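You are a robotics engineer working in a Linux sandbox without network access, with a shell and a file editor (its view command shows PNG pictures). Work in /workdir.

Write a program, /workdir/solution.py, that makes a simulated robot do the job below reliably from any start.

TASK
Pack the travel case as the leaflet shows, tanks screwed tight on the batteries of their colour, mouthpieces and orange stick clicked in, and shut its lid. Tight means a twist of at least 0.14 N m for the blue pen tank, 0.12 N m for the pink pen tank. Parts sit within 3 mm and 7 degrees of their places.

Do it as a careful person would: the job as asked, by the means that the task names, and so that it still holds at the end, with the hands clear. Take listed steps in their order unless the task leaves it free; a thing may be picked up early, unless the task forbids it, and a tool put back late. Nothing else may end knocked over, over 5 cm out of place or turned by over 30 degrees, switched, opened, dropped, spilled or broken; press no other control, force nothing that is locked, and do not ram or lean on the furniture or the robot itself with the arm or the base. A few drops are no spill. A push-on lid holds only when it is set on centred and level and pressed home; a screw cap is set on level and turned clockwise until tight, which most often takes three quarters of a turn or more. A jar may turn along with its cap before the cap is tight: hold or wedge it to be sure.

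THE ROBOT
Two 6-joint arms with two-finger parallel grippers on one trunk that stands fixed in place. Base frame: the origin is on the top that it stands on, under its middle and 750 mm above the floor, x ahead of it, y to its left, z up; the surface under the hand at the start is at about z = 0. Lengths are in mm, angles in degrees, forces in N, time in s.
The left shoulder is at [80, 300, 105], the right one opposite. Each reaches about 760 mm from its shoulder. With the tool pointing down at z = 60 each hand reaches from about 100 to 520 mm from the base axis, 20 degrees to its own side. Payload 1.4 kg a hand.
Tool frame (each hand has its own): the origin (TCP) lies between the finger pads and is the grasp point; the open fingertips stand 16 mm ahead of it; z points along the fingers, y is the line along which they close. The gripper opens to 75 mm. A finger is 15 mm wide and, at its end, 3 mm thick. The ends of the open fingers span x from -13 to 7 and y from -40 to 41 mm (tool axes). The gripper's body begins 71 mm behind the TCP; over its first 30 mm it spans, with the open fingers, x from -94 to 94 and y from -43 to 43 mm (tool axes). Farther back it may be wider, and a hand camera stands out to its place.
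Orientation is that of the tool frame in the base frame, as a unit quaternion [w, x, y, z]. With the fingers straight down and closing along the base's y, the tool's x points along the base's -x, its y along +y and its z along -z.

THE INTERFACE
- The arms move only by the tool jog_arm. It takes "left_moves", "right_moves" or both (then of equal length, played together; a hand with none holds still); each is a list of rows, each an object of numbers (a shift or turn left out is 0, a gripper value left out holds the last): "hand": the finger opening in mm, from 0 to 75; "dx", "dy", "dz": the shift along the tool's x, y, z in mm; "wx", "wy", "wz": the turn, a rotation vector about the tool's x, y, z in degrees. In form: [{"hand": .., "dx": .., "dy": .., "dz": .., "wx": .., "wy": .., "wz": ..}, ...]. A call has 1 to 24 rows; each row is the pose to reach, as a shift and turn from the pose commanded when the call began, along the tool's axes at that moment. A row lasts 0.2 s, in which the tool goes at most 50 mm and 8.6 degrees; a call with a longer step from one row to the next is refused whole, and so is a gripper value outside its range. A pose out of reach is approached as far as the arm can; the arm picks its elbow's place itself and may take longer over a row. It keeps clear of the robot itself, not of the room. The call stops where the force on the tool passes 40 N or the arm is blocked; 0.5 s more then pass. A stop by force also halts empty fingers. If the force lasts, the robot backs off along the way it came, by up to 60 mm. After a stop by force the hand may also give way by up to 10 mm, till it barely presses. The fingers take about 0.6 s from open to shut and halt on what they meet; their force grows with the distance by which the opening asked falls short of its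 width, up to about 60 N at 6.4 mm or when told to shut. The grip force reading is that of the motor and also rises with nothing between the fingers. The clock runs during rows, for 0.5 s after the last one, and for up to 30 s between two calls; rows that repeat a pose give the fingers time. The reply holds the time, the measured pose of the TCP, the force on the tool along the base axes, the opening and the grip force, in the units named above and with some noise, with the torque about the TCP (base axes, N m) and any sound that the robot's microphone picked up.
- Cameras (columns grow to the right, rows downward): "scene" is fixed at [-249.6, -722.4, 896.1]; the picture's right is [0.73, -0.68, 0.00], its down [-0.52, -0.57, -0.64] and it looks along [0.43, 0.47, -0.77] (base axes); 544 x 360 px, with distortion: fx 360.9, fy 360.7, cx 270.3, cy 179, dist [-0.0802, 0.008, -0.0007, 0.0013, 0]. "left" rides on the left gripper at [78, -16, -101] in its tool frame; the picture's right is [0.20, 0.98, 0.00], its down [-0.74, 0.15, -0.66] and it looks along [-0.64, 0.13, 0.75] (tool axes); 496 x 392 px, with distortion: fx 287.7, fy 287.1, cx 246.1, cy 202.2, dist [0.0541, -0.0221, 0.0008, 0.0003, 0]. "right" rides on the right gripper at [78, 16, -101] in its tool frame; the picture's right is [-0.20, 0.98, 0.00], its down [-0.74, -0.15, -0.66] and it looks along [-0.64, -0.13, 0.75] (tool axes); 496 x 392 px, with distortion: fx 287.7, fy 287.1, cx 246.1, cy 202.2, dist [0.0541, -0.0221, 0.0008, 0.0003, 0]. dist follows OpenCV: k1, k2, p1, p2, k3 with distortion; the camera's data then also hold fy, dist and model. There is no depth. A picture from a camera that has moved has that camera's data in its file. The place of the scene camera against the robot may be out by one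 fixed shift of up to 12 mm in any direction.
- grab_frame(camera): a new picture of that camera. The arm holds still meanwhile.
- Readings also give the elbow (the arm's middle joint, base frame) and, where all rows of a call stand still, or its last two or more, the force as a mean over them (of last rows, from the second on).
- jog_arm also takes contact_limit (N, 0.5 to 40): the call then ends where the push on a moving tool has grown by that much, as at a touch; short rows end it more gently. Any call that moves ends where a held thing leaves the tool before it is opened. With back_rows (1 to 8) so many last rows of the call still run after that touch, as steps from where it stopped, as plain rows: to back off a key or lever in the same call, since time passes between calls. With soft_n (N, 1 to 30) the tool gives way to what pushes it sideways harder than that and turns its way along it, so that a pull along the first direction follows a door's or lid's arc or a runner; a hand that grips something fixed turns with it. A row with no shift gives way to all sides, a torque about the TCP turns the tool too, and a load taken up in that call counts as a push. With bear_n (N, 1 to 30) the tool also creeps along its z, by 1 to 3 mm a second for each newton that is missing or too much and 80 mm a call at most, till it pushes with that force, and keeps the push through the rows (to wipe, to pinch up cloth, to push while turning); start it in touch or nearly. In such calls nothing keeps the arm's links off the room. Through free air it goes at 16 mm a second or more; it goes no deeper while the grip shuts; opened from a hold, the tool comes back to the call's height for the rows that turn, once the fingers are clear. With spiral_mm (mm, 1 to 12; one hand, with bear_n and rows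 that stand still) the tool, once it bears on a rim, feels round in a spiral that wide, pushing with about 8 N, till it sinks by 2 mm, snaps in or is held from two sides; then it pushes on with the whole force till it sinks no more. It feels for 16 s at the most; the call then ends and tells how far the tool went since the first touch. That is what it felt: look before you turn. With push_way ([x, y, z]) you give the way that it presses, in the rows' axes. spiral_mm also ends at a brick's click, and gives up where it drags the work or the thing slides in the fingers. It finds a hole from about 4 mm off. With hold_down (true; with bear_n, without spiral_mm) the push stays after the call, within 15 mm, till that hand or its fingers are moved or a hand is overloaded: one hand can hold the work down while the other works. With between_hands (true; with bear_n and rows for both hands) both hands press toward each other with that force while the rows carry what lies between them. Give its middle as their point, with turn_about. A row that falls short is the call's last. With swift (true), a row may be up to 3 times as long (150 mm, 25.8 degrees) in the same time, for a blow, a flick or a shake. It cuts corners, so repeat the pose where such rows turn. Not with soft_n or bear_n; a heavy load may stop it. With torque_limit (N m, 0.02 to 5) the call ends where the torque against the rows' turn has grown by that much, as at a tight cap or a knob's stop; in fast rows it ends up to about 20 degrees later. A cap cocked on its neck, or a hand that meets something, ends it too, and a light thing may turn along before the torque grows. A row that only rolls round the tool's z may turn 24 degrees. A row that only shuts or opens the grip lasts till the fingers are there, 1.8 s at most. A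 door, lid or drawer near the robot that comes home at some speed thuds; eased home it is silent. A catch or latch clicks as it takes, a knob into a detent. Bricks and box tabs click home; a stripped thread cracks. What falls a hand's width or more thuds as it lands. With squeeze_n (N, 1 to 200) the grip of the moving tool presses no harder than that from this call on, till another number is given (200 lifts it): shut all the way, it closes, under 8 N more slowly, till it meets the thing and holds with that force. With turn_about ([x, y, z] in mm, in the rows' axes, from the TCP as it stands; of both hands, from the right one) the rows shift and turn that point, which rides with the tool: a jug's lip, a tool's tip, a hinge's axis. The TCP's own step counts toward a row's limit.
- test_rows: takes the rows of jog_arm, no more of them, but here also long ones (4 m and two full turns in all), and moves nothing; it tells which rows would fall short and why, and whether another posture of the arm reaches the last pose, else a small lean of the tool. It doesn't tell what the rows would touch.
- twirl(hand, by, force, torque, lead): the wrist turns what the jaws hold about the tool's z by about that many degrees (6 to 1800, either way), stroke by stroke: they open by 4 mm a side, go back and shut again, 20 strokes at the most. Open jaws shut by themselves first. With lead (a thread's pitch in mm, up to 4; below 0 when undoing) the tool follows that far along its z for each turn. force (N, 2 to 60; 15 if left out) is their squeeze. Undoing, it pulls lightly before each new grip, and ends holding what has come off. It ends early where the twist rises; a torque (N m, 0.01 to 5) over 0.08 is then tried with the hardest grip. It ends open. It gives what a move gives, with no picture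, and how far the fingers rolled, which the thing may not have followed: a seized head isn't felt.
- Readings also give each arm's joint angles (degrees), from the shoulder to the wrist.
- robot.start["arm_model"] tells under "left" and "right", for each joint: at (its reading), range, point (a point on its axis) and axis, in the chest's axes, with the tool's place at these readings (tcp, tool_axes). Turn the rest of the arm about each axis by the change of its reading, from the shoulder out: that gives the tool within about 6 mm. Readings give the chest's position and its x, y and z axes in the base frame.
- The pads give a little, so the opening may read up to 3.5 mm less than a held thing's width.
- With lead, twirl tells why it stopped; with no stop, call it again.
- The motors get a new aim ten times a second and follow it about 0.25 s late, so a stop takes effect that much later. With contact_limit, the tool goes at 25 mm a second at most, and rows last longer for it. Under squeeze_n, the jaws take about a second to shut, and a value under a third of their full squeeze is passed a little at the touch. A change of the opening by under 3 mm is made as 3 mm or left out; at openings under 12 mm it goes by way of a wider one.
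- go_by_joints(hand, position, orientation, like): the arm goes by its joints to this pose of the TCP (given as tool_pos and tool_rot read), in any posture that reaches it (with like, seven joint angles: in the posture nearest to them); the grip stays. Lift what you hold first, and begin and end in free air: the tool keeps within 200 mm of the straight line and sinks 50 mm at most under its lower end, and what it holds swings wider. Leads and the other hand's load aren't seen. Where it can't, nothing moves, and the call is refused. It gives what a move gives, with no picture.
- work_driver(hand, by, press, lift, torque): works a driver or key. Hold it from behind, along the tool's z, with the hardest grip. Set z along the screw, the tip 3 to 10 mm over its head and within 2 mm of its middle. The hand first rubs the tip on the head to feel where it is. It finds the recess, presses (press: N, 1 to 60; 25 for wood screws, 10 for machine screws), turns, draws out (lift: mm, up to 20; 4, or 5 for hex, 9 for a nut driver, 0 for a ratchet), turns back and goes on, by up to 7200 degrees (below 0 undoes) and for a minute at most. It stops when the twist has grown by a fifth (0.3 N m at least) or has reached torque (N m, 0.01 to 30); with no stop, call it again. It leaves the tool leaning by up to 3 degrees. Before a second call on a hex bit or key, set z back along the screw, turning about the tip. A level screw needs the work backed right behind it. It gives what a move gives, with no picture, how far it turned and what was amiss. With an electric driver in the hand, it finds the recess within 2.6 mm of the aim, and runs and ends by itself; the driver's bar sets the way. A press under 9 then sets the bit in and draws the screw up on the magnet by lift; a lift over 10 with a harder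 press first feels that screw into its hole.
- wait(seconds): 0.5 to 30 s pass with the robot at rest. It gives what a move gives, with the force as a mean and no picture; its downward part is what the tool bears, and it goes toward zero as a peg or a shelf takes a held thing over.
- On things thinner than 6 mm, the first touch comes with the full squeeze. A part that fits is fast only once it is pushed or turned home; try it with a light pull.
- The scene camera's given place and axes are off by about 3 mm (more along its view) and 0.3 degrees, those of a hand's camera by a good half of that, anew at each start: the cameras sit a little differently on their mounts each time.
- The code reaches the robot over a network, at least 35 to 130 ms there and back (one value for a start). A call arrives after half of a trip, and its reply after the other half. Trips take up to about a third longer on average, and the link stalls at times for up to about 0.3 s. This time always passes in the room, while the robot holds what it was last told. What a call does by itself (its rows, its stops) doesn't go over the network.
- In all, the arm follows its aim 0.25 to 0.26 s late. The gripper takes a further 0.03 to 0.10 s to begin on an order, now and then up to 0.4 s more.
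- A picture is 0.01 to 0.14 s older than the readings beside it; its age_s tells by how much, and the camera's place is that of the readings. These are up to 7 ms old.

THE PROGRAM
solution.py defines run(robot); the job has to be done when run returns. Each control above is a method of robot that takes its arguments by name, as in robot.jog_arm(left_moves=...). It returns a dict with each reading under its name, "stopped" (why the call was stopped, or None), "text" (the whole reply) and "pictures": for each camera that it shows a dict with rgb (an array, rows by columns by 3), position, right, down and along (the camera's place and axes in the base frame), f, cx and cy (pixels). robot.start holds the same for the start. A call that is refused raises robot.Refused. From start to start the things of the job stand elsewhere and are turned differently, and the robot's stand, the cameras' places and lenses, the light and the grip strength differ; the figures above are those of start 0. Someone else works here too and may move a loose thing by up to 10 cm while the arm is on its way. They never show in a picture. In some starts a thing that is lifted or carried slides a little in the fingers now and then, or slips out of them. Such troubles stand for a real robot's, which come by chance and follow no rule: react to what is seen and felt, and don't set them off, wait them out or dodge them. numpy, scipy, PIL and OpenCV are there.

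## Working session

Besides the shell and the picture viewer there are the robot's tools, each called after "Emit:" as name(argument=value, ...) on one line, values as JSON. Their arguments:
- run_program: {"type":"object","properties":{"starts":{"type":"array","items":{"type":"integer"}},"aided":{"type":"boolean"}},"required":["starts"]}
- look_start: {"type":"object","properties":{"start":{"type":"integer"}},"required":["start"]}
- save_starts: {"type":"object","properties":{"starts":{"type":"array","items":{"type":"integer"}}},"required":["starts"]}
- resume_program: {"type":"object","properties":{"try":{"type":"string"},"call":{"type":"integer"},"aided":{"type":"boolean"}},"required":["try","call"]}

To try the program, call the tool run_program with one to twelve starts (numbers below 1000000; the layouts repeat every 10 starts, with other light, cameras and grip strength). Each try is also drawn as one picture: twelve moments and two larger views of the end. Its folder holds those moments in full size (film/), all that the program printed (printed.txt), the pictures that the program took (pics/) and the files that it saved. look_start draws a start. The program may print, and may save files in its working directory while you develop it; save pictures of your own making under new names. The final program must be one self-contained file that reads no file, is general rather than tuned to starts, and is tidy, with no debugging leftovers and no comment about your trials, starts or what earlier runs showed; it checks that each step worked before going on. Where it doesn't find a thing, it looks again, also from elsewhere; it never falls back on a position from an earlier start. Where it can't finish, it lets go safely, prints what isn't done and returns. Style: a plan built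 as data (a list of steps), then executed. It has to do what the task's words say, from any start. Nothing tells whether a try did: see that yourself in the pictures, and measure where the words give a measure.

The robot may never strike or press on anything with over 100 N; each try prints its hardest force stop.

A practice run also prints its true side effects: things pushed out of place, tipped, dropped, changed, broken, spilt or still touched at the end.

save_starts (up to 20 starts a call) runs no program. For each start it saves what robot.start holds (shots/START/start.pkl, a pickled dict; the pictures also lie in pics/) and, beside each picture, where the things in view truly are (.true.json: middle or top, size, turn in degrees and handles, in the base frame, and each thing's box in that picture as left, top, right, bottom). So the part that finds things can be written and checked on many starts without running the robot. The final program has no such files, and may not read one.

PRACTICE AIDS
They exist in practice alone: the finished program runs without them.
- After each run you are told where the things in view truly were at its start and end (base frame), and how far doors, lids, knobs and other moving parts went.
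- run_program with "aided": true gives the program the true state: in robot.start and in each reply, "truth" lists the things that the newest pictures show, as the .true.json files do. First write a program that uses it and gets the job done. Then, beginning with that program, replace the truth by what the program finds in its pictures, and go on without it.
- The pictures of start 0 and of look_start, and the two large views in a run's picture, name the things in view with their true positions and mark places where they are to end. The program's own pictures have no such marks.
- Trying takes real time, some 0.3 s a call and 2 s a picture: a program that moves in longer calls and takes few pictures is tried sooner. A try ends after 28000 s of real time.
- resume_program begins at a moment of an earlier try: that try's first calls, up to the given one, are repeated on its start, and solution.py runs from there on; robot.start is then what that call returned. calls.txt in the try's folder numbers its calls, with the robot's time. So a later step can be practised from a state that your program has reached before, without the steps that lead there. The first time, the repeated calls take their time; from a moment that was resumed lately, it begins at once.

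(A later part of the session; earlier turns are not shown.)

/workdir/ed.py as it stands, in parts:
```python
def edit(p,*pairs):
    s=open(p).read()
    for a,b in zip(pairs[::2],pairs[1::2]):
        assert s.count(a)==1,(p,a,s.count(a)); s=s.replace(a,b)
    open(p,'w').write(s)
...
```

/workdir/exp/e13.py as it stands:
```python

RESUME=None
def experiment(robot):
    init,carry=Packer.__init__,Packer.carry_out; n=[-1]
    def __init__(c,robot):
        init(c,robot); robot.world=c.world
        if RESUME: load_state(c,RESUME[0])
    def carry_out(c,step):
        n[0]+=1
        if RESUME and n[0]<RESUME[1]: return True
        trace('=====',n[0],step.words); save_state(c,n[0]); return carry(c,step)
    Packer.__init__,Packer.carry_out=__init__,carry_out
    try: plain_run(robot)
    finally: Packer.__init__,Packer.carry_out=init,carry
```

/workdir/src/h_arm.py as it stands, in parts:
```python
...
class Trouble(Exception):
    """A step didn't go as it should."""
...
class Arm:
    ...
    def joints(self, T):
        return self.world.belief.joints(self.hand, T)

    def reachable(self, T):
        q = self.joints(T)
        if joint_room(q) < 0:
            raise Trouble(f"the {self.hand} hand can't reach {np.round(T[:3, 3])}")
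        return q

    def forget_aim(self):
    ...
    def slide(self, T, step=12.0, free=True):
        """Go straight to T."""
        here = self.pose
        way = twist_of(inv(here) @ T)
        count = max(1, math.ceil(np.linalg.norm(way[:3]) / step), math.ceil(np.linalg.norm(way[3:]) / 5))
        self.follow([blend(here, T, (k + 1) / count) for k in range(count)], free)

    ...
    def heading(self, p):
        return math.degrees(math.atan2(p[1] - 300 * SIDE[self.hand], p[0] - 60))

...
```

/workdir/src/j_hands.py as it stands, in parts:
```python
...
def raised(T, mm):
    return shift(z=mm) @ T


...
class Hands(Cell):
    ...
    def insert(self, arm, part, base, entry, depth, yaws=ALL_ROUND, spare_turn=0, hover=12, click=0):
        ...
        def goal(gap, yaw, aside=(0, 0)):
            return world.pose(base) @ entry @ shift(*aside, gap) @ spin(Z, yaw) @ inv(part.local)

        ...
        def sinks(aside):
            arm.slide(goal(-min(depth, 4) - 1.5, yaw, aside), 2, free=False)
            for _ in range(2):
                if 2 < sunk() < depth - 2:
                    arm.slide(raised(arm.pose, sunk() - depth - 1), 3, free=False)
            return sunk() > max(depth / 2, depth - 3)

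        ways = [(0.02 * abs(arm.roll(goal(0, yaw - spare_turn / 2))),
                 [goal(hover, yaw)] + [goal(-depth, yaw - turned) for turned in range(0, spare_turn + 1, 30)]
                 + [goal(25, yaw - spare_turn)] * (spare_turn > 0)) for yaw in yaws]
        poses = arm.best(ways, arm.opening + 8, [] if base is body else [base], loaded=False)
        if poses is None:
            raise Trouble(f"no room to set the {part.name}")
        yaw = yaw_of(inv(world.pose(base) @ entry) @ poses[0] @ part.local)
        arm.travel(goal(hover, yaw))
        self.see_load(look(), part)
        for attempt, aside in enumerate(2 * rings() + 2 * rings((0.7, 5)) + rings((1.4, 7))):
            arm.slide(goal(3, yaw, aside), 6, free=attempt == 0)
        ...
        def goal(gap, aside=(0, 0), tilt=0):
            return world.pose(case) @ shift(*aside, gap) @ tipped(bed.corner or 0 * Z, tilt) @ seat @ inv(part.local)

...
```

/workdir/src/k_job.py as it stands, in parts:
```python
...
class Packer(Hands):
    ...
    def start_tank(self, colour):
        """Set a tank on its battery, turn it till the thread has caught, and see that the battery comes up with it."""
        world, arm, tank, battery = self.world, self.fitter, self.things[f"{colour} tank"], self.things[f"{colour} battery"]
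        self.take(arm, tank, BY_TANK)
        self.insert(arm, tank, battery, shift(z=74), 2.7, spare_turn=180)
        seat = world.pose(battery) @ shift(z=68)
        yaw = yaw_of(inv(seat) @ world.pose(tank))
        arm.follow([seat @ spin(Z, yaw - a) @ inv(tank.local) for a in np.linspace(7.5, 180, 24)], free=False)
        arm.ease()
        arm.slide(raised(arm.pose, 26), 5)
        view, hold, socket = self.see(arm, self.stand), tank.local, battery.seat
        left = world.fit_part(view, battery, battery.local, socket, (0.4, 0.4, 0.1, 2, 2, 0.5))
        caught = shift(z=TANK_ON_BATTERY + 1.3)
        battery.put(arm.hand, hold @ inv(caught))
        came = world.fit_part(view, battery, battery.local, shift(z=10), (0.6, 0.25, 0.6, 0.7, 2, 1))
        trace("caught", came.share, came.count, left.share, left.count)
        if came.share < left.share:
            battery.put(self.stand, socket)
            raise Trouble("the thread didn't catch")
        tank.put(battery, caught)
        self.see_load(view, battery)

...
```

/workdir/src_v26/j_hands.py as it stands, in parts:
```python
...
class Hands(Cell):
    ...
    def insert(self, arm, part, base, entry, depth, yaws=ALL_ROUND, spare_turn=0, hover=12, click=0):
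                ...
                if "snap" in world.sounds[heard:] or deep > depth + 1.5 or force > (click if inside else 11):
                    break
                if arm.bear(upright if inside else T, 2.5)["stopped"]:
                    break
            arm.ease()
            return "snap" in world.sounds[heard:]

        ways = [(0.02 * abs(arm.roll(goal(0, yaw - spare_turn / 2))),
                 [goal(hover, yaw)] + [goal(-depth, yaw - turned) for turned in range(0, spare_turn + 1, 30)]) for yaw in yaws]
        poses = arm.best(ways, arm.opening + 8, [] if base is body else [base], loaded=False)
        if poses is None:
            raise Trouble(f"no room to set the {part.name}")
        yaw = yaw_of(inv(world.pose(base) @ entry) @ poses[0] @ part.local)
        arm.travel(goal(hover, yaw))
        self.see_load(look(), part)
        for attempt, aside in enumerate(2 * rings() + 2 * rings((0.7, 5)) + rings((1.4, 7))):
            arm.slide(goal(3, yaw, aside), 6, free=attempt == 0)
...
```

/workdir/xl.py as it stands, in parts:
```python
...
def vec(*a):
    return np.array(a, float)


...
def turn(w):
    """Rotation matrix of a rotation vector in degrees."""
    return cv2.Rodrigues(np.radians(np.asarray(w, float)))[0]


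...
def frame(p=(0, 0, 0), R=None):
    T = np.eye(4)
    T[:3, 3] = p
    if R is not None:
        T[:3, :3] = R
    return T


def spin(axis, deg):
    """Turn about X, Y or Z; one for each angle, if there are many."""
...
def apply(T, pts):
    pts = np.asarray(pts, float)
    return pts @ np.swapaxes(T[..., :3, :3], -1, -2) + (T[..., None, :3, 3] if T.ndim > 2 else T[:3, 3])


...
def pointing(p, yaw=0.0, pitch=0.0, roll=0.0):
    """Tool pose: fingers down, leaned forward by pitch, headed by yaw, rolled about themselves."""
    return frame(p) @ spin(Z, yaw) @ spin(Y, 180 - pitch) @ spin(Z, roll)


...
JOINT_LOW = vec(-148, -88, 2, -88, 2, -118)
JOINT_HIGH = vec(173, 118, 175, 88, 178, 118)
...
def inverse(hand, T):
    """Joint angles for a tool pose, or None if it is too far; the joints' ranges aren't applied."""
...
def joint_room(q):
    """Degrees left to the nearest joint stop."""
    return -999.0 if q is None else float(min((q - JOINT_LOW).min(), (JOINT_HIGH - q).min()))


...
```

```bash
cd /workdir && python3 - <<'E'
from xl import *
print(JOINT_LOW,JOINT_HIGH)
for roll in range(-120,121,30):
    out=[]
    for z in (112,122,132,138,145):
        # axis position about (180,-314)
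        T=pointing(vec(180,-314,z),math.degrees(math.atan2(-14,120)),0,roll)
        q=inverse('right',T); out.append('%5.1f'%joint_room(q))
    print(roll,out,q)
E
grep -n "def pointing" -A8 src/a_kin.py; grep -n "def joint_room" -A4 src/a_kin.py; grep -n "def start_tank" -A22 src_v26/k_job.py
```

```text
[-148.  -88.    2.  -88.    2. -118.] [173. 118. 175.  88. 178. 118.]
-120 ['  2.8', '  0.7', ' -1.3', ' -2.5', ' -3.8'] [ 14.43 -36.51 124.67  91.83  90.   -98.91]
-90 ['  6.1', '  4.0', '  1.9', '  0.7', ' -0.8'] [ 13.36 -31.43 122.66  88.77  90.   -69.99]
-60 ['  8.6', '  6.4', '  4.2', '  3.0', '  1.5'] [  8.29 -27.13 120.6   86.53  90.   -45.06]
-30 [' 10.0', '  7.8', '  5.6', '  4.3', '  2.8'] [  1.23 -24.32 119.09  85.23  90.   -22.12]
0 [' 10.4', '  8.2', '  6.0', '  4.7', '  3.2'] [ -6.65 -23.34 118.53  84.81  90.     0.  ]
30 [' 10.0', '  7.8', '  5.6', '  4.3', '  2.8'] [-14.54 -24.32 119.09  85.23  90.    22.12]
60 ['  8.6', '  6.4', '  4.2', '  3.0', '  1.5'] [-21.59 -27.13 120.6   86.53  90.    45.06]
90 ['  6.1', '  4.0', '  1.9', '  0.7', ' -0.8'] [-26.67 -31.43 122.66  88.77  90.    69.99]
120 ['  2.8', '  0.7', ' -1.3', ' -2.5', ' -3.8'] [-27.74 -36.51 124.67  91.83  90.    98.91]
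85:def pointing(p, yaw=0.0, pitch=0.0, roll=0.0):
86-    """Tool pose: fingers down, leaned forward by pitch, headed by yaw, rolled about themselves."""
87-    return frame(p) @ spin(Z, yaw) @ spin(Y, 180 - pitch) @ spin(Z, roll)
88-
89-
90-# ---------------------------------------------------------------- arm model
91-
92-SIDE = {"left": 1.0, "right": -1.0}
93-OTHER = {"left": "right", "right": "left"}
158:def joint_room(q):
159-    """Degrees left to the nearest joint stop."""
160-    return -999.0 if q is None else float(min((q - JOINT_LOW).min(), (JOINT_HIGH - q).min()))
```

```bash
cd /workdir && grep -n "def " src_v26/k_job.py; sed -n 1,75p src_v26/k_job.py | grep -n "def screw_tank" -A24;  cat src/a_kin.py | sed -n 90,160p
```

```text
9:def lying(x, y, z):
14:    def look_round(self):
20:    def screw_tank(self, colour):
44:    def tighten(self, arm, battery):
49:        def rolled(angle):
67:    def click_mouthpiece(self, colour):
73:    def pack_pen(self, colour):
83:    def pack_car_plug(self):
89:    def click_stick(self):
98:    def pack_wall_plug(self):
108:    def pack_upright(self, name, grips, width, hole, depth):
114:    def lower_lid(self):
118:        def fork(angle, side, slope, skew, flip, back=0):
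152:    def press_lid(self):
169:    def shut_lid(self):
20:    def screw_tank(self, colour):
21-        world, arm, tank, battery = self.world, self.fitter, self.things[f"{colour} tank"], self.things[f"{colour} battery"]
22-        socket = shift(*battery.seat[:2, 3], self.stand.shape.top)
23-        self.take(arm, tank, from_above(21), 13.8, 40, 20)
24-        self.insert(arm, tank, battery, shift(z=74), 2.7, spare_turn=180)
25-        seat = world.pose(battery) @ shift(z=68)
26-        yaw = yaw_of(inv(seat) @ world.pose(tank))
27-        arm.follow([seat @ spin(Z, yaw - a) @ inv(tank.local) for a in np.linspace(7.5, 180, 24)], free=False)
28-        arm.ease()
29-        self.see(arm, self.stand)
30-        trace("turned", (inv(world.pose(battery)) @ world.pose(tank))[:3, 3])
31-        battery.put(arm.hand, tank.local @ shift(z=-TANK_ON_BATTERY - 1.3))
32-        tank.put(battery, shift(z=TANK_ON_BATTERY + 1.3))
33-        arm.slide(raised(arm.pose, 20), 5)
34-        self.see_load(arm.look(), battery)
35-        self.meet(arm, self.packer, battery, from_the_side(45, 6.5), (0,), (-100, -50, 0, 50, 100))
36-        self.tighten(arm, battery)
37-        tank.put(battery, shift(z=TANK_ON_BATTERY))
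38-        self.attach(battery, arm)
39-        self.withdraw(self.packer, 40, 45)
40-        self.see_load(arm.look(), battery)
41-        self.insert(arm, battery, self.stand, socket, 16)
42-        self.let_go(arm, battery, self.stand, socket @ shift(z=-16), rise=28)
43-
44-    def tighten(self, arm, battery):
# ---------------------------------------------------------------- arm model

SIDE = {"left": 1.0, "right": -1.0}
OTHER = {"left": "right", "right": "left"}
JOINT_REACH = vec(5, 6, 6, 4, 3, 2)
JOINT_LOW = vec(-148, -88, 2, -88, 2, -118)
JOINT_HIGH = vec(173, 118, 175, 88, 178, 118)
UPPER_ARM, FOREARM, WRIST = 264.0, (-60.0, 245.0), 74.0
HAND = vec(44.0, 0.0, 166.0)
MOUNT = {hand: shift(77.7, -16.1 * s, -100.7) @ spin(Z, 168.3 * s) @ spin(Y, 41.03) @ spin(Z, -90) for hand, s in SIDE.items()}
LINK_WEIGHTS = ((1, 13, (0, 0, 132)), (2, 10, (-50, 0, 120)), (3, 4.5, (-20, 0, 60)), (4, 4, (0, 0, 10)), (5, 7, (0, 0, 70)))


def links(hand, q):
    """Frames of the six links and, last, of the tool."""
    s, q = SIDE[hand], np.transpose(q)
    steps = [shift(60, 300 * s, 105) @ spin(Z, -s * q[0]),
             shift(20) @ spin(Y, q[1]),
             shift(z=UPPER_ARM) @ spin(Y, q[2]),
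             shift(FOREARM[0], 0, FOREARM[1]) @ spin(Y, q[3]),
             shift(z=WRIST) @ spin(X, -s * (q[4] - 90)),
             spin(Z, -s * q[5]),
             frame(HAND)]
    out = [steps[0]]
    for step in steps[1:]:
        out.append(out[-1] @ step)
    return out


def forward(hand, q):
    return links(hand, q)[-1]


def weight_torques(hand, q):
    """What the arm's own weight asks of each joint, roughly, in N m."""
    s, L = SIDE[hand], links(hand, q)
    axes = [-s * L[0][..., :3, 2], L[1][..., :3, 1], L[2][..., :3, 1], L[3][..., :3, 1], -s * L[4][..., :3, 0], -s * L[5][..., :3, 2]]
    torques = np.zeros(np.shape(q))
    for k, weight, centre in LINK_WEIGHTS:
        at = (L[k] @ np.r_[centre, 1])[..., :3]
        for j in range(1, k + 1):
            arm = at - L[j][..., :3, 3]
            torques[..., j] += weight * (axes[j][..., 1] * arm[..., 0] - axes[j][..., 0] * arm[..., 1]) / 1000
    return torques


def inverse(hand, T):
    """Joint angles for a tool pose, or None if it is too far; the joints' ranges aren't applied."""
    s = SIDE[hand]
    w = apply(T, -HAND) - vec(60, 300 * s, 105)
    heading = math.degrees(math.atan2(w[1], w[0]))
    R = turn(-Z * heading) @ T[:3, :3]
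    lean = math.degrees(math.atan2(R[0, 2], R[2, 2]))
    lean = (lean + 45) % 360 - 45
    side = math.degrees(math.asin(np.clip(-R[1, 2], -1, 1)))
    roll = math.degrees(math.atan2(R[1, 0], R[1, 1]))
    r = math.hypot(w[0], w[1]) - 20 - WRIST * math.sin(math.radians(lean))
    h = w[2] - WRIST * math.cos(math.radians(lean))
    fore = math.hypot(*FOREARM)
    c = (r * r + h * h - UPPER_ARM ** 2 - fore ** 2) / (2 * UPPER_ARM * fore)
    if abs(c) > 1:
        return None
    bend = math.acos(c)
    q2 = math.degrees(math.atan2(r, h) - math.atan2(fore * math.sin(bend), UPPER_ARM + fore * math.cos(bend)))
    q3 = math.degrees(bend - math.atan2(*FOREARM))
    return vec(-s * heading, q2, q3, lean - q2 - q3, 90 - s * side, -s * roll)


def joint_room(q):
    """Degrees left to the nearest joint stop."""
    return -999.0 if q is None else float(min((q - JOINT_LOW).min(), (JOINT_HIGH - q).min()))
```

```bash
cd /workdir && python3 - <<'E'
from ed import *
edit('src/k_job.py','arm.slide(raised(arm.pose, 26), 5)','arm.slide(raised(arm.pose, 24), 5)')
edit('src/j_hands.py','''range(0, spare_turn + 1, 30)]
                 + [goal(25, yaw - spare_turn)] * (spare_turn > 0)) for yaw in yaws]''','''range(0, spare_turn + 1, 30)]) for yaw in yaws]''')
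edit('src/h_arm.py','''        q = self.joints(T)
        if joint_room(q) < 0:
            raise Trouble(f"the {self.hand} hand can't reach {np.round(T[:3, 3])}")
        return q
''','''        """Joint readings for a pose; where the wrist can't bend that far, the tool leans outward a little."""
        axis = apply(spin(Z, self.heading(T[:3, 3])), -Y)
        for lean in np.arange(0, 6, 0.5):
            q = self.joints(frame(T[:3, 3], turn(lean * axis) @ T[:3, :3]))
            if joint_room(q) > 0.4:
                return q
        raise Trouble(f"the {self.hand} hand can't reach {np.round(T[:3, 3])}")
''')
E
./mk.sh exp/e13.py && time ./dry.sh " lid  \| again" 2 8
```

```text
The case is packed and shut.;2 calls 592 pics 172 robot s 791 cpu 28.6;
The case is packed and shut.;8 calls 592 pics 172 robot s 844 cpu 42.0;
real	0m42.805s
user	0m57.141s
sys	0m1.580s
```

Emit:
run_program(starts=[30,31,32,33,34,35,36,37,38,39], aided=true)

```text
start 30: the program ran to its end; ended at 1514 s after 994 calls; force stops 0; side effects: none; picture: runs/027_start30/film.png
truly, at the start (base frame, mm): travel case middle [213.0, -240.0, 11.0], turned -87.0 degrees; blue pen battery middle [207.0, 108.0, 41.0], turned -92.0 degrees; pink pen battery middle [205.0, 58.0, 41.0], turned -92.0 degrees; white wall plug middle [192.0, -17.0, 27.0], turned 178.0 degrees; short car plug middle [132.0, -492.0, 21.0], turned -178.0 degrees; tobacco refill middle [231.0, -511.0, 27.0], turned -88.0 degrees; menthol refill middle [227.0, -420.0, 27.0], turned -88.0 degrees; brass pen coil middle [180.0, -467.0, 18.0], turned -88.0 degrees; vanilla refill middle [229.0, -465.0, 27.0], turned -88.0 degrees; brass pen coil middle [182.0, -513.0, 18.0], turned -88.0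 degrees; cherry refill middle [233.0, -557.0, 27.0], turned -88.0 degrees; brass pen coil middle [184.0, -559.0, 18.0], turned -88.0 degrees; blue pen tank middle [158.0, 60.0, 31.0], turned -92.0 degrees; pink pen tank middle [160.0, 110.0, 31.0], turned -92.0 degrees; orange charging stick middle [117.0, -14.0, 29.0], turned 178.0 degrees; blue staff t-shirt middle [234.0, 350.0, 41.0], its own corners (two of the hem, then the upper outer ends) [[232.0, 481.0, 4.0], [257.0, 331.0, 2.0], [127.0, 446.0, 1.0], [298.0, 434.0, 1.0]], the middle of its top edge [208.0, 220.0, 7.0], 13% lying open
truly, at the end (base frame, mm): travel case middle [213.0, -240.0, 11.0], turned -87.0 degrees; blue pen battery middle [155.0, -180.0, 20.0], turned -177.0 degrees; pink pen battery middle [187.0, -178.0, 20.0], turned -177.0 degrees; white wall plug middle [228.0, -162.0, 23.0], turned -41.0 degrees; short car plug middle [232.0, -263.0, 22.0], turned -177.0 degrees; tobacco refill middle [272.0, -325.0, 29.0], turned -87.0 degrees; menthol refill middle [235.0, -327.0, 29.0], turned 133.0 degrees; vanilla refill middle [200.0, -329.0, 29.0], turned -136.0 degrees; cherry refill middle [165.0, -330.0, 29.0], turned -107.0 degrees; blue pen tank middle [158.0, -235.0, 20.0], turned 3.0 degrees; pink pen tank middle [189.0, -233.0, 20.0], turned 3.0 degrees; orange charging stick middle [229.0, -194.0, 23.0], turned -12.0 degrees; blue staff t-shirt middle [234.0, 350.0, 41.0], its own corners (two of the hem, then the upper outer ends) [[232.0, 481.0, 4.0], [257.0, 331.0, 2.0], [127.0, 446.0, 1.0], [298.0, 434.0, 1.0]], the middle of its top edge [208.0, 220.0, 7.0], 13% lying open; travel case lid middle [349.0, -233.0, 88.0], turned to 112.0 degrees (shut 0.0, open 112.0);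 refill holder middle [182.0, -490.0, 7.0], turned -88.0 degrees; travel case leaflet middle [514.0, 103.0, 133.0], turned -94.0 degrees
truly, parts that move: travel case lid turns from 0 (shut) to 112 (open) degrees: 112 at the start, 112 to 112 on the way, 112 at the end
Trouble while trying to shut the lid: the lid stands 20 degrees open.
Trouble while trying to shut the lid: the lid stands 19 degrees open.
Trouble while trying to shut the lid: the lid stands 19 degrees open.
Trouble while trying to shut the lid: the lid stands 19 degrees open.
Not done: shut the lid.

start 31: the program ran to its end; ended at 1481 s after 1094 calls; force stops 0; side effects: none; picture: runs/027_start31/film.png
truly, at the start (base frame, mm): travel case middle [216.0, -208.0, 11.0], turned -93.0 degrees; blue pen battery middle [215.0, 110.0, 41.0], turned -90.0 degrees; pink pen battery middle [215.0, 60.0, 41.0], turned -90.0 degrees; white wall plug middle [205.0, -15.0, 27.0], turned -180.0 degrees; short car plug middle [119.0, -474.0, 21.0], turned 161.0 degrees; tobacco refill middle [204.0, -527.0, 27.0], turned -109.0 degrees; menthol refill middle [234.0, -440.0, 27.0], turned -109.0 degrees; vanilla refill middle [219.0, -484.0, 27.0], turned -109.0 degrees; cherry refill middle [189.0, -571.0, 27.0], turned -109.0 degrees; blue pen tank middle [168.0, 60.0, 31.0], turned -90.0 degrees; pink pen tank middle [168.0, 110.0, 31.0], turned -90.0 degrees; orange charging stick middle [130.0, -15.0, 29.0], turned 180.0 degrees; travel case lid middle [352.0, -214.0, 88.0], turned to 112.0 degrees (shut 0.0, open 112.0); blue staff t-shirt middle [234.0, 350.0, 41.0], its own corners (two of the hem, then the upper outer ends) [[232.0, 481.0, 4.0], [257.0, 331.0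, 2.0], [127.0, 446.0, 1.0], [298.0, 434.0, 1.0]], the middle of its top edge [208.0, 220.0, 7.0], 13% lying open; green towel middle [513.0, -532.0, 22.0], its own corners [[531.0, -416.0, 1.0], [486.0, -510.0, 1.0], [531.0, -682.0, 1.0], [633.0, -566.0, 1.0]], 22% lying open; travel case leaflet middle [485.0, 68.0, 133.0], turned -78.0 degrees
truly, at the end (base frame, mm): travel case middle [216.0, -208.0, 11.0], turned -93.0 degrees; blue pen battery middle [165.0, -144.0, 20.0], turned -3.0 degrees; pink pen battery middle [196.0, -145.0, 20.0], turned 177.0 degrees; white wall plug middle [322.0, -406.0, 11.0], turned 117.0 degrees; short car plug middle [234.0, -233.0, 22.0], turned 177.0 degrees; tobacco refill middle [204.0, -527.0, 27.0], turned -109.0 degrees; cherry refill middle [190.0, -571.0, 27.0], turned -109.0 degrees; blue pen tank middle [162.0, -199.0, 20.0], turned 177.0 degrees; pink pen tank middle [194.0, -201.0, 20.0], turned -3.0 degrees; orange charging stick middle [308.0, -377.0, 11.0], turned 163.0 degrees; blue staff t-shirt middle [234.0, 350.0, 41.0], its own corners (two of the hem, then the upper outer ends) [[232.0, 481.0, 4.0], [257.0, 331.0, 2.0], [127.0, 446.0, 1.0], [298.0, 434.0, 1.0]], the middle of its top edge [208.0, 220.0, 7.0], 13% lying open; travel case lid middle [352.0, -214.0, 88.0], turned to 112.0 degrees (shut 0.0, open 112.0); refill holder middle [166.0, -490.0, 7.0], turned -109.0 degrees; travel case leaflet middle [485.0, 68.0, 133.0], turned -78.0 degrees; green towel middle [513.0, -532.0, 22.0], its own corners [[531.0, -416.0, 1.0], [486.0, -510.0, 1.0], [531.0, -682.0, 1.0], [633.0, -566.0, 1.0]], 22% lying open; pen parts holder middle [170.0, 40.0, 10.0], turned -90.0 degrees
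truly, parts that move: travel case lid turns from 0 (shut) to 112 (open) degrees: 112 at the start, 112 to 112 on the way, 112 at the end
Trouble while trying to pack the wall plug: the wall plug doesn't go into its pocket.
Trouble while trying to pack the wall plug: the wall plug doesn't go into its pocket.
Trouble while trying to pack the wall plug: the wall plug doesn't go into its pocket.
Trouble while trying to pack the wall plug: the wall plug doesn't go into its pocket.
Not done: pack the wall plug; pack coil 1; pack coil 2; pack coil 3; pack coil 4; pack the brown refill; pack the green refill; pack the yellow refill; pack the red refill; shut the lid.

start 32: the program ran to its end; ended at 1565 s after 1216 calls; force stops 0; side effects: none; picture: runs/027_start32/film.png
truly, at the start (base frame, mm): travel case middle [195.0, 41.0, 11.0], turned 97.0 degrees; blue pen battery middle [181.0, -315.0, 41.0], turned 96.0 degrees; pink pen battery middle [176.0, -266.0, 41.0], turned 96.0 degrees; white wall plug middle [177.0, -190.0, 27.0], turned 6.0 degrees; short car plug middle [279.0, 288.0, 21.0], turned -5.0 degrees; tobacco refill middle [183.0, 319.0, 27.0], turned 85.0 degrees; brass pen coil middle [224.0, 223.0, 18.0], turned 85.0 degrees; menthol refill middle [176.0, 227.0, 27.0], turned 85.0 degrees; vanilla refill middle [179.0, 273.0, 27.0], turned 85.0 degrees; cherry refill middle [187.0, 365.0, 27.0], turned 85.0 degrees; blue pen tank middle [222.0, -260.0, 31.0], turned 96.0 degrees; black mouthpiece middle [276.0, -305.0, 24.0], turned 96.0 degrees; pink pen tank middle [228.0, -310.0, 31.0], turned 96.0 degrees; black mouthpiece middle [270.0, -255.0, 24.0], turned 96.0 degrees; refill holder middle [229.0, 292.0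, 7.0], turned 85.0 degrees; pen parts holder middle [218.0, -241.0, 10.0], turned 96.0 degrees
truly, at the end (base frame, mm): travel case middle [195.0, 41.0, 11.0], turned 97.0 degrees; blue pen battery middle [258.0, -16.0, 20.0], turned 7.0 degrees; pink pen battery middle [226.0, -20.0, 20.0], turned -173.0 degrees; white wall plug middle [186.0, -38.0, 23.0], turned -37.0 degrees; short car plug middle [175.0, 64.0, 22.0], turned 7.0 degrees; tobacco refill middle [131.0, 121.0, 29.0], turned -63.0 degrees; brass pen coil middle [148.0, -54.0, 24.0], turned 37.0 degrees; menthol refill middle [167.0, 125.0, 29.0], turned 137.0 degrees; brass pen coil middle [144.0, -23.0, 24.0], turned 17.0 degrees; vanilla refill middle [202.0, 130.0, 29.0], turned 37.0 degrees; brass pen coil middle [140.0, 10.0, 24.0], turned 6.0 degrees; cherry refill middle [238.0, 134.0, 29.0], turned 17.0 degrees; brass pen coil middle [136.0, 42.0, 24.0], turned -3.0 degrees; blue pen tank middle [251.0, 40.0, 20.0], turned -173.0 degrees; black mouthpiece middle [248.0, 66.0, 20.0], turned 7.0 degrees; pink pen tank middle [219.0, 35.0, 20.0], turned -173.0 degrees
truly, parts that move: travel case lid turns from 0 (shut) to 112 (open) degrees: 112 at the start, 112 to 112 on the way, 112 at the end
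Trouble while trying to shut the lid: the lid stands 32 degrees open.
Trouble while trying to shut the lid: the case wasn't found.
Trouble while trying to shut the lid: the case wasn't found.
Trouble while trying to shut the lid: the case wasn't found.
Not done: shut the lid.

start 33: the program ran to its end; ended at 1629 s after 1245 calls; force stops 0; side effects: none; picture: runs/027_start33/film.png
truly, at the start (base frame, mm): travel case middle [201.0, -232.0, 11.0], turned -89.0 degrees; blue pen battery middle [231.0, 102.0, 41.0], turned -100.0 degrees; pink pen battery middle [222.0, 52.0, 41.0], turned -100.0 degrees; white wall plug middle [199.0, -19.0, 27.0], turned 170.0 degrees; short car plug middle [164.0, -499.0, 21.0], turned 180.0 degrees; tobacco refill middle [262.0, -523.0, 27.0], turned -90.0 degrees; brass pen coil middle [214.0, -431.0, 18.0], turned -90.0 degrees; menthol refill middle [263.0, -431.0, 27.0], turned -90.0 degrees; brass pen coil middle [213.0, -477.0, 18.0], turned -90.0 degrees; vanilla refill middle [262.0, -477.0, 27.0], turned -90.0 degrees; brass pen coil middle [213.0, -523.0, 18.0], turned -90.0 degrees; cherry refill middle [262.0, -569.0, 27.0], turned -90.0 degrees; brass pen coil middle [213.0, -569.0, 18.0], turned -90.0 degrees; blue pen tank middle [176.0, 61.0, 31.0], turned -100.0 degrees; pink pen tank middle [185.0, 110.0, 31.0], turned -100.0 degrees; orange charging stick middle [125.0, -6.0, 29.0], turned 170.0 degrees
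truly, at the end (base frame, mm): travel case middle [202.0, -232.0, 11.0], turned -89.0 degrees; white wall plug middle [218.0, -155.0, 23.0], turned -49.0 degrees; orange charging stick middle [218.0, -188.0, 23.0], turned 147.0 degrees; blue staff t-shirt middle [234.0, 350.0, 41.0], its own corners (two of the hem, then the upper outer ends) [[232.0, 481.0, 4.0], [257.0, 331.0, 2.0], [127.0, 446.0, 1.0], [298.0, 434.0, 1.0]], the middle of its top edge [208.0, 220.0, 7.0], 13% lying open; travel case lid middle [201.0, -232.0, 48.0], turned to -0.0 degrees (shut 0.0, open 112.0); refill holder middle [214.0, -500.0, 7.0], turned -90.0 degrees; travel case leaflet middle [451.0, 146.0, 133.0], turned -88.0 degrees; green towel middle [513.0, -532.0, 22.0], its own corners [[531.0, -416.0, 1.0], [486.0, -510.0, 1.0], [531.0, -682.0, 1.0], [633.0, -566.0, 1.0]], 22% lying open; pen parts holder middle [175.0, 41.0, 10.0], turned -100.0 degrees
truly, parts that move: travel case lid turns from 0 (shut) to 112 (open) degrees: 112 at the start, -0 to 112 on the way, -0 at the end
Trouble while trying to pack the wall plug: the wall plug doesn't go into its pocket.
The case is packed and shut.

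start 34: the program ran to its end; ended at 1448 s after 970 calls; force stops 0; side effects: none; picture: runs/027_start34/film.png
truly, at the start (base frame, mm): travel case middle [219.0, -231.0, 11.0], turned -90.0 degrees; blue pen battery middle [219.0, 120.0, 41.0], turned -84.0 degrees; pink pen battery middle [225.0, 70.0, 41.0], turned -84.0 degrees; white wall plug middle [223.0, -5.0, 27.0], turned -174.0 degrees; short car plug middle [132.0, -475.0, 21.0], turned 174.0 degrees; tobacco refill middle [227.0, -509.0, 27.0], turned -96.0 degrees; brass pen coil middle [189.0, -412.0, 18.0], turned -96.0 degrees; menthol refill middle [237.0, -417.0, 27.0], turned -96.0 degrees; brass pen coil middle [184.0, -458.0, 18.0], turned -96.0 degrees; vanilla refill middle [232.0, -463.0, 27.0], turned -96.0 degrees; brass pen coil middle [179.0, -503.0, 18.0], turned -96.0 degrees; cherry refill middle [222.0, -554.0, 27.0], turned -96.0 degrees; brass pen coil middle [174.0, -549.0, 18.0], turned -96.0 degrees; blue pen tank middle [178.0, 65.0, 31.0], turned -84.0 degrees; pink pen tank middle [172.0, 115.0, 31.0], turned -84.0 degrees; orange charging stick middle [148.0, -14.0, 29.0], turned -174.0 degrees
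truly, at the end (base frame, mm): travel case middle [219.0, -231.0, 11.0], turned -90.0 degrees; pink pen battery middle [196.0, -169.0, 20.0], turned 180.0 degrees; white wall plug middle [237.0, -154.0, 23.0], turned -45.0 degrees; short car plug middle [237.0, -255.0, 22.0], turned 180.0 degrees; tobacco refill middle [274.0, -319.0, 29.0], turned -90.0 degrees; brass pen coil middle [277.0, -142.0, 24.0], turned -10.0 degrees; menthol refill middle [237.0, -318.0, 29.0], turned -150.0 degrees; brass pen coil middle [278.0, -175.0, 24.0], turned 80.0 degrees; vanilla refill middle [201.0, -319.0, 29.0], turned -140.0 degrees; brass pen coil middle [278.0, -207.0, 24.0], turned 80.0 degrees; cherry refill middle [165.0, -319.0, 29.0], turned -121.0 degrees; brass pen coil middle [278.0, -240.0, 24.0], turned 80.0 degrees; pink pen tank middle [196.0, -225.0, 20.0], turned 0.0 degrees; orange charging stick middle [237.0, -186.0, 23.0], turned -25.0 degrees; blue staff t-shirt middle [234.0, 350.0, 41.0], its own corners (two of the hem, then the upper outer ends) [[232.0, 481.0, 4.0], [257.0, 331.0, 2.0], [127.0, 446.0, 1.0], [298.0, 434.0, 1.0]], the middle of its top edge [208.0, 220.0, 7.0], 13% lying open; travel case lid middle [355.0, -231.0, 88.0], turned to 112.0 degrees (shut 0.0, open 112.0)
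truly, parts that move: travel case lid turns from 0 (shut) to 112 (open) degrees: 112 at the start, 112 to 112 on the way, 112 at the end
Trouble while trying to shut the lid: the lid stands 11 degrees open.
Trouble while trying to shut the lid: the lid stands 10 degrees open.
Trouble while trying to shut the lid: the lid stands 10 degrees open.
Trouble while trying to shut the lid: the lid stands 10 degrees open.
Not done: shut the lid.

start 35: the program ran to its end; ended at 1521 s after 1034 calls; force stops 0; side effects: none; picture: runs/027_start35/film.png
truly, at the start (base frame, mm): travel case middle [216.0, -238.0, 11.0], turned -97.0 degrees; blue pen battery middle [201.0, 110.0, 41.0], turned -91.0 degrees; pink pen battery middle [200.0, 60.0, 41.0], turned -91.0 degrees; white wall plug middle [188.0, -15.0, 27.0], turned 179.0 degrees; short car plug middle [165.0, -485.0, 21.0], turned -178.0 degrees; tobacco refill middle [263.0, -506.0, 27.0], turned -88.0 degrees; brass pen coil middle [212.0, -415.0, 18.0], turned -88.0 degrees; menthol refill middle [261.0, -414.0, 27.0], turned -88.0 degrees; brass pen coil middle [213.0, -461.0, 18.0], turned -88.0 degrees; vanilla refill middle [262.0, -460.0, 27.0], turned -88.0 degrees; brass pen coil middle [214.0, -507.0, 18.0], turned -88.0 degrees; cherry refill middle [265.0, -552.0, 27.0], turned -88.0 degrees; brass pen coil middle [216.0, -553.0, 18.0], turned -88.0 degrees; blue pen tank middle [153.0, 61.0, 31.0], turned -91.0 degrees; black mouthpiece middle [106.0, 112.0, 24.0], turned -91.0 degrees; pink pen tank middle [154.0, 111.0, 31.0], turned -91.0 degrees
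truly, at the end (base frame, mm): travel case middle [217.0, -238.0, 11.0], turned -97.0 degrees; blue pen battery middle [170.0, -168.0, 20.0], turned 173.0 degrees; pink pen battery middle [202.0, -172.0, 20.0], turned -7.0 degrees; white wall plug middle [104.0, -495.0, 11.0], turned 106.0 degrees; short car plug middle [232.0, -264.0, 22.0], turned 173.0 degrees; tobacco refill middle [263.0, -506.0, 27.0], turned -88.0 degrees; brass pen coil middle [212.0, -415.0, 18.0], turned -88.0 degrees; menthol refill middle [261.0, -414.0, 27.0], turned -88.0 degrees; brass pen coil middle [213.0, -461.0, 18.0], turned -88.0 degrees; vanilla refill middle [262.0, -460.0, 27.0], turned -88.0 degrees; brass pen coil middle [214.0, -507.0, 18.0], turned -88.0 degrees; cherry refill middle [265.0, -552.0, 27.0], turned -88.0 degrees; brass pen coil middle [216.0, -553.0, 18.0], turned -88.0 degrees; blue pen tank middle [163.0, -224.0, 20.0], turned -7.0 degrees; pink pen tank middle [195.0, -227.0, 20.0], turned 173.0 degrees; orange charging stick middle [96.0, -463.0, 11.0], turned -8.0 degrees
Trouble while trying to pack the wall plug: the wall plug doesn't go into its pocket.
Trouble while trying to pack the wall plug: the wall plug doesn't go into its pocket.
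Trouble while trying to pack the wall plug: the wall plug doesn't go into its pocket.
Trouble while trying to pack the wall plug: the wall plug doesn't go into its pocket.
Not done: pack the wall plug; pack coil 1; pack coil 2; pack coil 3; pack coil 4; pack the brown refill; pack the green refill; pack the yellow refill; pack the red refill; shut the lid.

start 36: the program ran to its end; ended at 1386 s after 910 calls; force stops 0; side effects: none; picture: runs/027_start36/film.png
truly, at the start (base frame, mm): travel case middle [211.0, -202.0, 11.0], turned -83.0 degrees; blue pen battery middle [215.0, 110.0, 41.0], turned -90.0 degrees; pink pen battery middle [215.0, 60.0, 41.0], turned -90.0 degrees; white wall plug middle [205.0, -15.0, 27.0], turned -180.0 degrees; short car plug middle [151.0, -475.0, 21.0], turned 170.0 degrees; tobacco refill middle [244.0, -515.0, 27.0], turned -100.0 degrees; brass pen coil middle [212.0, -416.0, 18.0], turned -100.0 degrees; menthol refill middle [260.0, -424.0, 27.0], turned -100.0 degrees; brass pen coil middle [204.0, -461.0, 18.0], turned -100.0 degrees; vanilla refill middle [252.0, -470.0, 27.0], turned -100.0 degrees; brass pen coil middle [196.0, -507.0, 18.0], turned -100.0 degrees; cherry refill middle [236.0, -560.0, 27.0], turned -100.0 degrees; brass pen coil middle [188.0, -552.0, 18.0], turned -100.0 degrees; blue pen tank middle [168.0, 60.0, 31.0], turned -90.0 degrees; pink pen tank middle [168.0, 110.0, 31.0], turned -90.0 degrees; orange charging stick middle [130.0, -15.0, 29.0], turned 180.0 degrees
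truly, at the end (base frame, mm): travel case middle [211.0, -202.0, 11.0], turned -83.0 degrees; pink pen battery middle [181.0, -143.0, 20.0], turned -173.0 degrees; white wall plug middle [220.0, -124.0, 23.0], turned -37.0 degrees; short car plug middle [232.0, -226.0, 22.0], turned -173.0 degrees; tobacco refill middle [276.0, -283.0, 29.0], turned -83.0 degrees; brass pen coil middle [258.0, -108.0, 24.0], turned -3.0 degrees; menthol refill middle [240.0, -288.0, 29.0], turned 139.0 degrees; brass pen coil middle [263.0, -140.0, 24.0], turned 7.0 degrees; vanilla refill middle [205.0, -292.0, 29.0], turned -143.0 degrees; brass pen coil middle [266.0, -171.0, 24.0], turned 87.0 degrees; cherry refill middle [168.0, -296.0, 29.0], turned -113.0 degrees; orange charging stick middle [224.0, -156.0, 23.0], turned -106.0 degrees; blue staff t-shirt middle [234.0, 350.0, 41.0], its own corners (two of the hem, then the upper outer ends) [[232.0, 481.0, 4.0], [257.0, 331.0, 2.0], [127.0, 446.0, 1.0], [298.0, 434.0, 1.0]], the middle of its top edge [208.0, 220.0, 7.0], 13% lying open; travel case lid middle [346.0, -186.0, 88.0], turned to 112.0 degrees (shut 0.0, open 112.0); refill holder middle [201.0, -484.0, 7.0], turned -100.0 degrees; travel case leaflet middle [480.0, 131.0, 133.0], turned -87.0 degrees
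truly, parts that move: travel case lid turns from 0 (shut) to 112 (open) degrees: 112 at the start, 112 to 112 on the way, 112 at the end
Trouble while trying to shut the lid: the lid stands 10 degrees open.
Trouble while trying to shut the lid: the case wasn't found.
Trouble while trying to shut the lid: the case wasn't found.
Trouble while trying to shut the lid: the case wasn't found.
Not done: shut the lid.

start 37: the program ran to its end; ended at 230 s after 110 calls; force stops 0; side effects: none; picture: runs/027_start37/film.png
truly, at the start (base frame, mm): travel case middle [201.0, -70.0, 11.0], turned 86.0 degrees; blue pen battery middle [182.0, -415.0, 41.0], turned 88.0 degrees; pink pen battery middle [184.0, -365.0, 41.0], turned 88.0 degrees; white wall plug middle [197.0, -290.0, 27.0], turned -2.0 degrees; short car plug middle [272.0, 196.0, 21.0], turned 3.0 degrees; tobacco refill middle [173.0, 214.0, 27.0], turned 93.0 degrees; brass pen coil middle [227.0, 125.0, 18.0], turned 93.0 degrees; menthol refill middle [178.0, 122.0, 27.0], turned 93.0 degrees; brass pen coil middle [225.0, 171.0, 18.0], turned 93.0 degrees; vanilla refill middle [176.0, 168.0, 27.0], turned 93.0 degrees; cherry refill middle [171.0, 260.0, 27.0], turned 93.0 degrees; blue pen tank middle [231.0, -366.0, 31.0], turned 88.0 degrees; black mouthpiece middle [277.0, -418.0, 24.0], turned 88.0 degrees; pink pen tank middle [229.0, -416.0, 31.0], turned 88.0 degrees; black mouthpiece middle [279.0, -368.0, 24.0], turned 88.0 degrees; orange charging stick middle [272.0, -293.0, 29.0], turned -2.0 degrees
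truly, at the end (base frame, mm): travel case middle [201.0, -70.0, 11.0], turned 86.0 degrees; blue pen battery middle [182.0, -415.0, 41.0], turned 88.0 degrees; pink pen battery middle [184.0, -365.0, 41.0], turned 88.0 degrees; white wall plug middle [197.0, -290.0, 27.0], turned -2.0 degrees; short car plug middle [272.0, 196.0, 21.0], turned 3.0 degrees; tobacco refill middle [173.0, 214.0, 27.0], turned 93.0 degrees; brass pen coil middle [227.0, 125.0, 18.0], turned 93.0 degrees; menthol refill middle [178.0, 122.0, 27.0], turned 93.0 degrees; brass pen coil middle [225.0, 171.0, 18.0], turned 93.0 degrees; vanilla refill middle [176.0, 168.0, 27.0], turned 93.0 degrees; brass pen coil middle [222.0, 217.0, 18.0], turned 93.0 degrees; cherry refill middle [171.0, 260.0, 27.0], turned 93.0 degrees; brass pen coil middle [220.0, 263.0, 18.0], turned 93.0 degrees; blue pen tank middle [231.0, -366.0, 31.0], turned 88.0 degrees; black mouthpiece middle [277.0, -418.0, 24.0], turned 88.0 degrees; pink pen tank middle [229.0, -416.0, 31.0], turned 88.0 degrees
Trouble while trying to find the case and the holders: the case wasn't found.
Trouble while trying to find the case and the holders: the case wasn't found.
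Trouble while trying to find the case and the holders: the case wasn't found.
Trouble while trying to find the case and the holders: the case wasn't found.
Not done: find the case and the holders; start the blue tank on its battery; screw the blue tank tight; stand the blue pen back; start the pink tank on its battery; screw the pink tank tight; stand the pink pen back; click the blue pen's mouthpiece in; click the pink pen's mouthpiece in; pack the pink pen; pack the blue pen; pack the car plug; click the stick into the wall plug; pack the wall plug; pack coil 1; pack coil 2; pack coil 3; pack coil 4; pack the brown refill; pack the green refill; pack the yellow refill; pack the red refill; shut the lid.

start 38: the program ran to its end; ended at 2008 s after 1844 calls; force stops 0; side effects: charging stick is still touched; picture: runs/027_start38/film.png
truly, at the start (base frame, mm): travel case middle [216.0, -203.0, 11.0], turned -97.0 degrees; blue pen battery middle [212.0, 111.0, 41.0], turned -95.0 degrees; pink pen battery middle [208.0, 61.0, 41.0], turned -95.0 degrees; white wall plug middle [192.0, -13.0, 27.0], turned 175.0 degrees; short car plug middle [163.0, -484.0, 21.0], turned 179.0 degrees; tobacco refill middle [261.0, -508.0, 27.0], turned -91.0 degrees; brass pen coil middle [213.0, -416.0, 18.0], turned -91.0 degrees; menthol refill middle [262.0, -416.0, 27.0], turned -91.0 degrees; brass pen coil middle [213.0, -462.0, 18.0], turned -91.0 degrees; vanilla refill middle [262.0, -462.0, 27.0], turned -91.0 degrees; brass pen coil middle [212.0, -508.0, 18.0], turned -91.0 degrees; cherry refill middle [261.0, -554.0, 27.0], turned -91.0 degrees; brass pen coil middle [212.0, -554.0, 18.0], turned -91.0 degrees; blue pen tank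 middle [161.0, 65.0, 31.0], turned -95.0 degrees; pink pen tank middle [165.0, 115.0, 31.0], turned -95.0 degrees; orange charging stick middle [117.0, -7.0, 29.0], turned 175.0 degrees
truly, at the end (base frame, mm): travel case middle [216.0, -203.0, 11.0], turned -97.0 degrees; blue pen battery middle [170.0, -132.0, 20.0], turned 173.0 degrees; pink pen battery middle [202.0, -136.0, 20.0], turned 173.0 degrees; white wall plug middle [191.0, -31.0, 35.0], turned 174.0 degrees; short car plug middle [232.0, -229.0, 22.0], turned 173.0 degrees; tobacco refill middle [261.0, -508.0, 27.0], turned -91.0 degrees; brass pen coil middle [213.0, -416.0, 18.0], turned -91.0 degrees; menthol refill middle [262.0, -416.0, 27.0], turned -91.0 degrees; brass pen coil middle [213.0, -462.0, 18.0], turned -91.0 degrees; vanilla refill middle [262.0, -462.0, 27.0], turned -91.0 degrees; brass pen coil middle [212.0, -508.0, 18.0], turned -91.0 degrees; cherry refill middle [261.0, -554.0, 27.0], turned -91.0 degrees; brass pen coil middle [212.0, -554.0, 18.0], turned -91.0 degrees; blue pen tank middle [163.0, -187.0, 20.0], turned -7.0 degrees; pink pen tank middle [195.0, -192.0, 20.0], turned -7.0 degrees; orange charging stick middle [65.0, 190.0, 74.0], turned -138.0 degrees
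Trouble while trying to click the stick into the wall plug: the stick doesn't go in.
Trouble while trying to click the stick into the wall plug: the stick doesn't go in.
Trouble while trying to click the stick into the wall plug: the stick doesn't go in.
Trouble while trying to click the stick into the wall plug: the stick doesn't go in.
Not done: click the stick into the wall plug; pack the wall plug; pack coil 1; pack coil 2; pack coil 3; pack coil 4; pack the brown refill; pack the green refill; pack the yellow refill; pack the red refill; shut the lid.

start 39: the program ran to its end; ended at 1409 s after 942 calls; force stops 0; side effects: none; picture: runs/027_start39/film.png
truly, at the start (base frame, mm): travel case middle [212.0, -239.0, 11.0], turned -93.0 degrees; blue pen battery middle [217.0, 118.0, 41.0], turned -87.0 degrees; pink pen battery middle [220.0, 68.0, 41.0], turned -87.0 degrees; white wall plug middle [213.0, -8.0, 27.0], turned -177.0 degrees; short car plug middle [128.0, -509.0, 21.0], turned -172.0 degrees; tobacco refill middle [229.0, -519.0, 27.0], turned -82.0 degrees; brass pen coil middle [168.0, -434.0, 18.0], turned -82.0 degrees; menthol refill middle [216.0, -428.0, 27.0], turned -82.0 degrees; brass pen coil middle [174.0, -480.0, 18.0], turned -82.0 degrees; vanilla refill middle [222.0, -473.0, 27.0], turned -82.0 degrees; brass pen coil middle [180.0, -526.0, 18.0], turned -82.0 degrees; cherry refill middle [235.0, -565.0, 27.0], turned -82.0 degrees; brass pen coil middle [186.0, -571.0, 18.0], turned -82.0 degrees; blue pen tank middle [173.0, 65.0, 31.0], turned -87.0 degrees; black mouthpiece middle [122.0, 113.0, 24.0], turned -87.0 degrees; pink pen tank middle [170.0, 115.0, 31.0], turned -87.0 degrees
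truly, at the end (base frame, mm): travel case middle [213.0, -239.0, 11.0], turned -93.0 degrees; white wall plug middle [289.0, -496.0, 11.0], turned 95.0 degrees; short car plug middle [228.0, -264.0, 22.0], turned 177.0 degrees; tobacco refill middle [228.0, -519.0, 27.0], turned -82.0 degrees; brass pen coil middle [168.0, -434.0, 18.0], turned -82.0 degrees; menthol refill middle [216.0, -428.0, 27.0], turned -82.0 degrees; brass pen coil middle [174.0, -480.0, 18.0], turned -82.0 degrees; vanilla refill middle [222.0, -473.0, 27.0], turned -82.0 degrees; brass pen coil middle [180.0, -526.0, 18.0], turned -82.0 degrees; cherry refill middle [235.0, -565.0, 27.0], turned -82.0 degrees; brass pen coil middle [186.0, -571.0, 18.0], turned -82.0 degrees; orange charging stick middle [287.0, -464.0, 11.0], turned 16.0 degrees; travel case lid middle [348.0, -247.0, 88.0], turned to 112.0 degrees (shut 0.0, open 112.0); blue staff t-shirt middle [234.0, 350.0, 41.0], its own corners (two of the hem, then the upper outer ends) [[232.0, 481.0, 4.0], [257.0, 331.0, 2.0], [127.0, 446.0, 1.0], [298.0, 434.0, 1.0]], the middle of its top edge [208.0, 220.0, 7.0], 13% lying open; refill holder middle [178.0, -503.0, 7.0], turned -82.0 degrees; travel case leaflet middle [465.0, 88.0, 133.0], turned -97.0 degrees
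truly, parts that move: travel case lid turns from 0 (shut) to 112 (open) degrees: 112 at the start, 112 to 112 on the way, 112 at the end
Trouble while trying to pack the wall plug: the wall plug doesn't go into its pocket.
Trouble while trying to pack the wall plug: the wall plug doesn't go into its pocket.
Trouble while trying to pack the wall plug: the case isn't where it was.
Trouble while trying to pack the wall plug: the wall plug doesn't go into its pocket.
Not done: pack the wall plug; pack coil 1; pack coil 2; pack coil 3; pack coil 4; pack the brown refill; pack the green refill; pack the yellow refill; pack the red refill; shut the lid.
```

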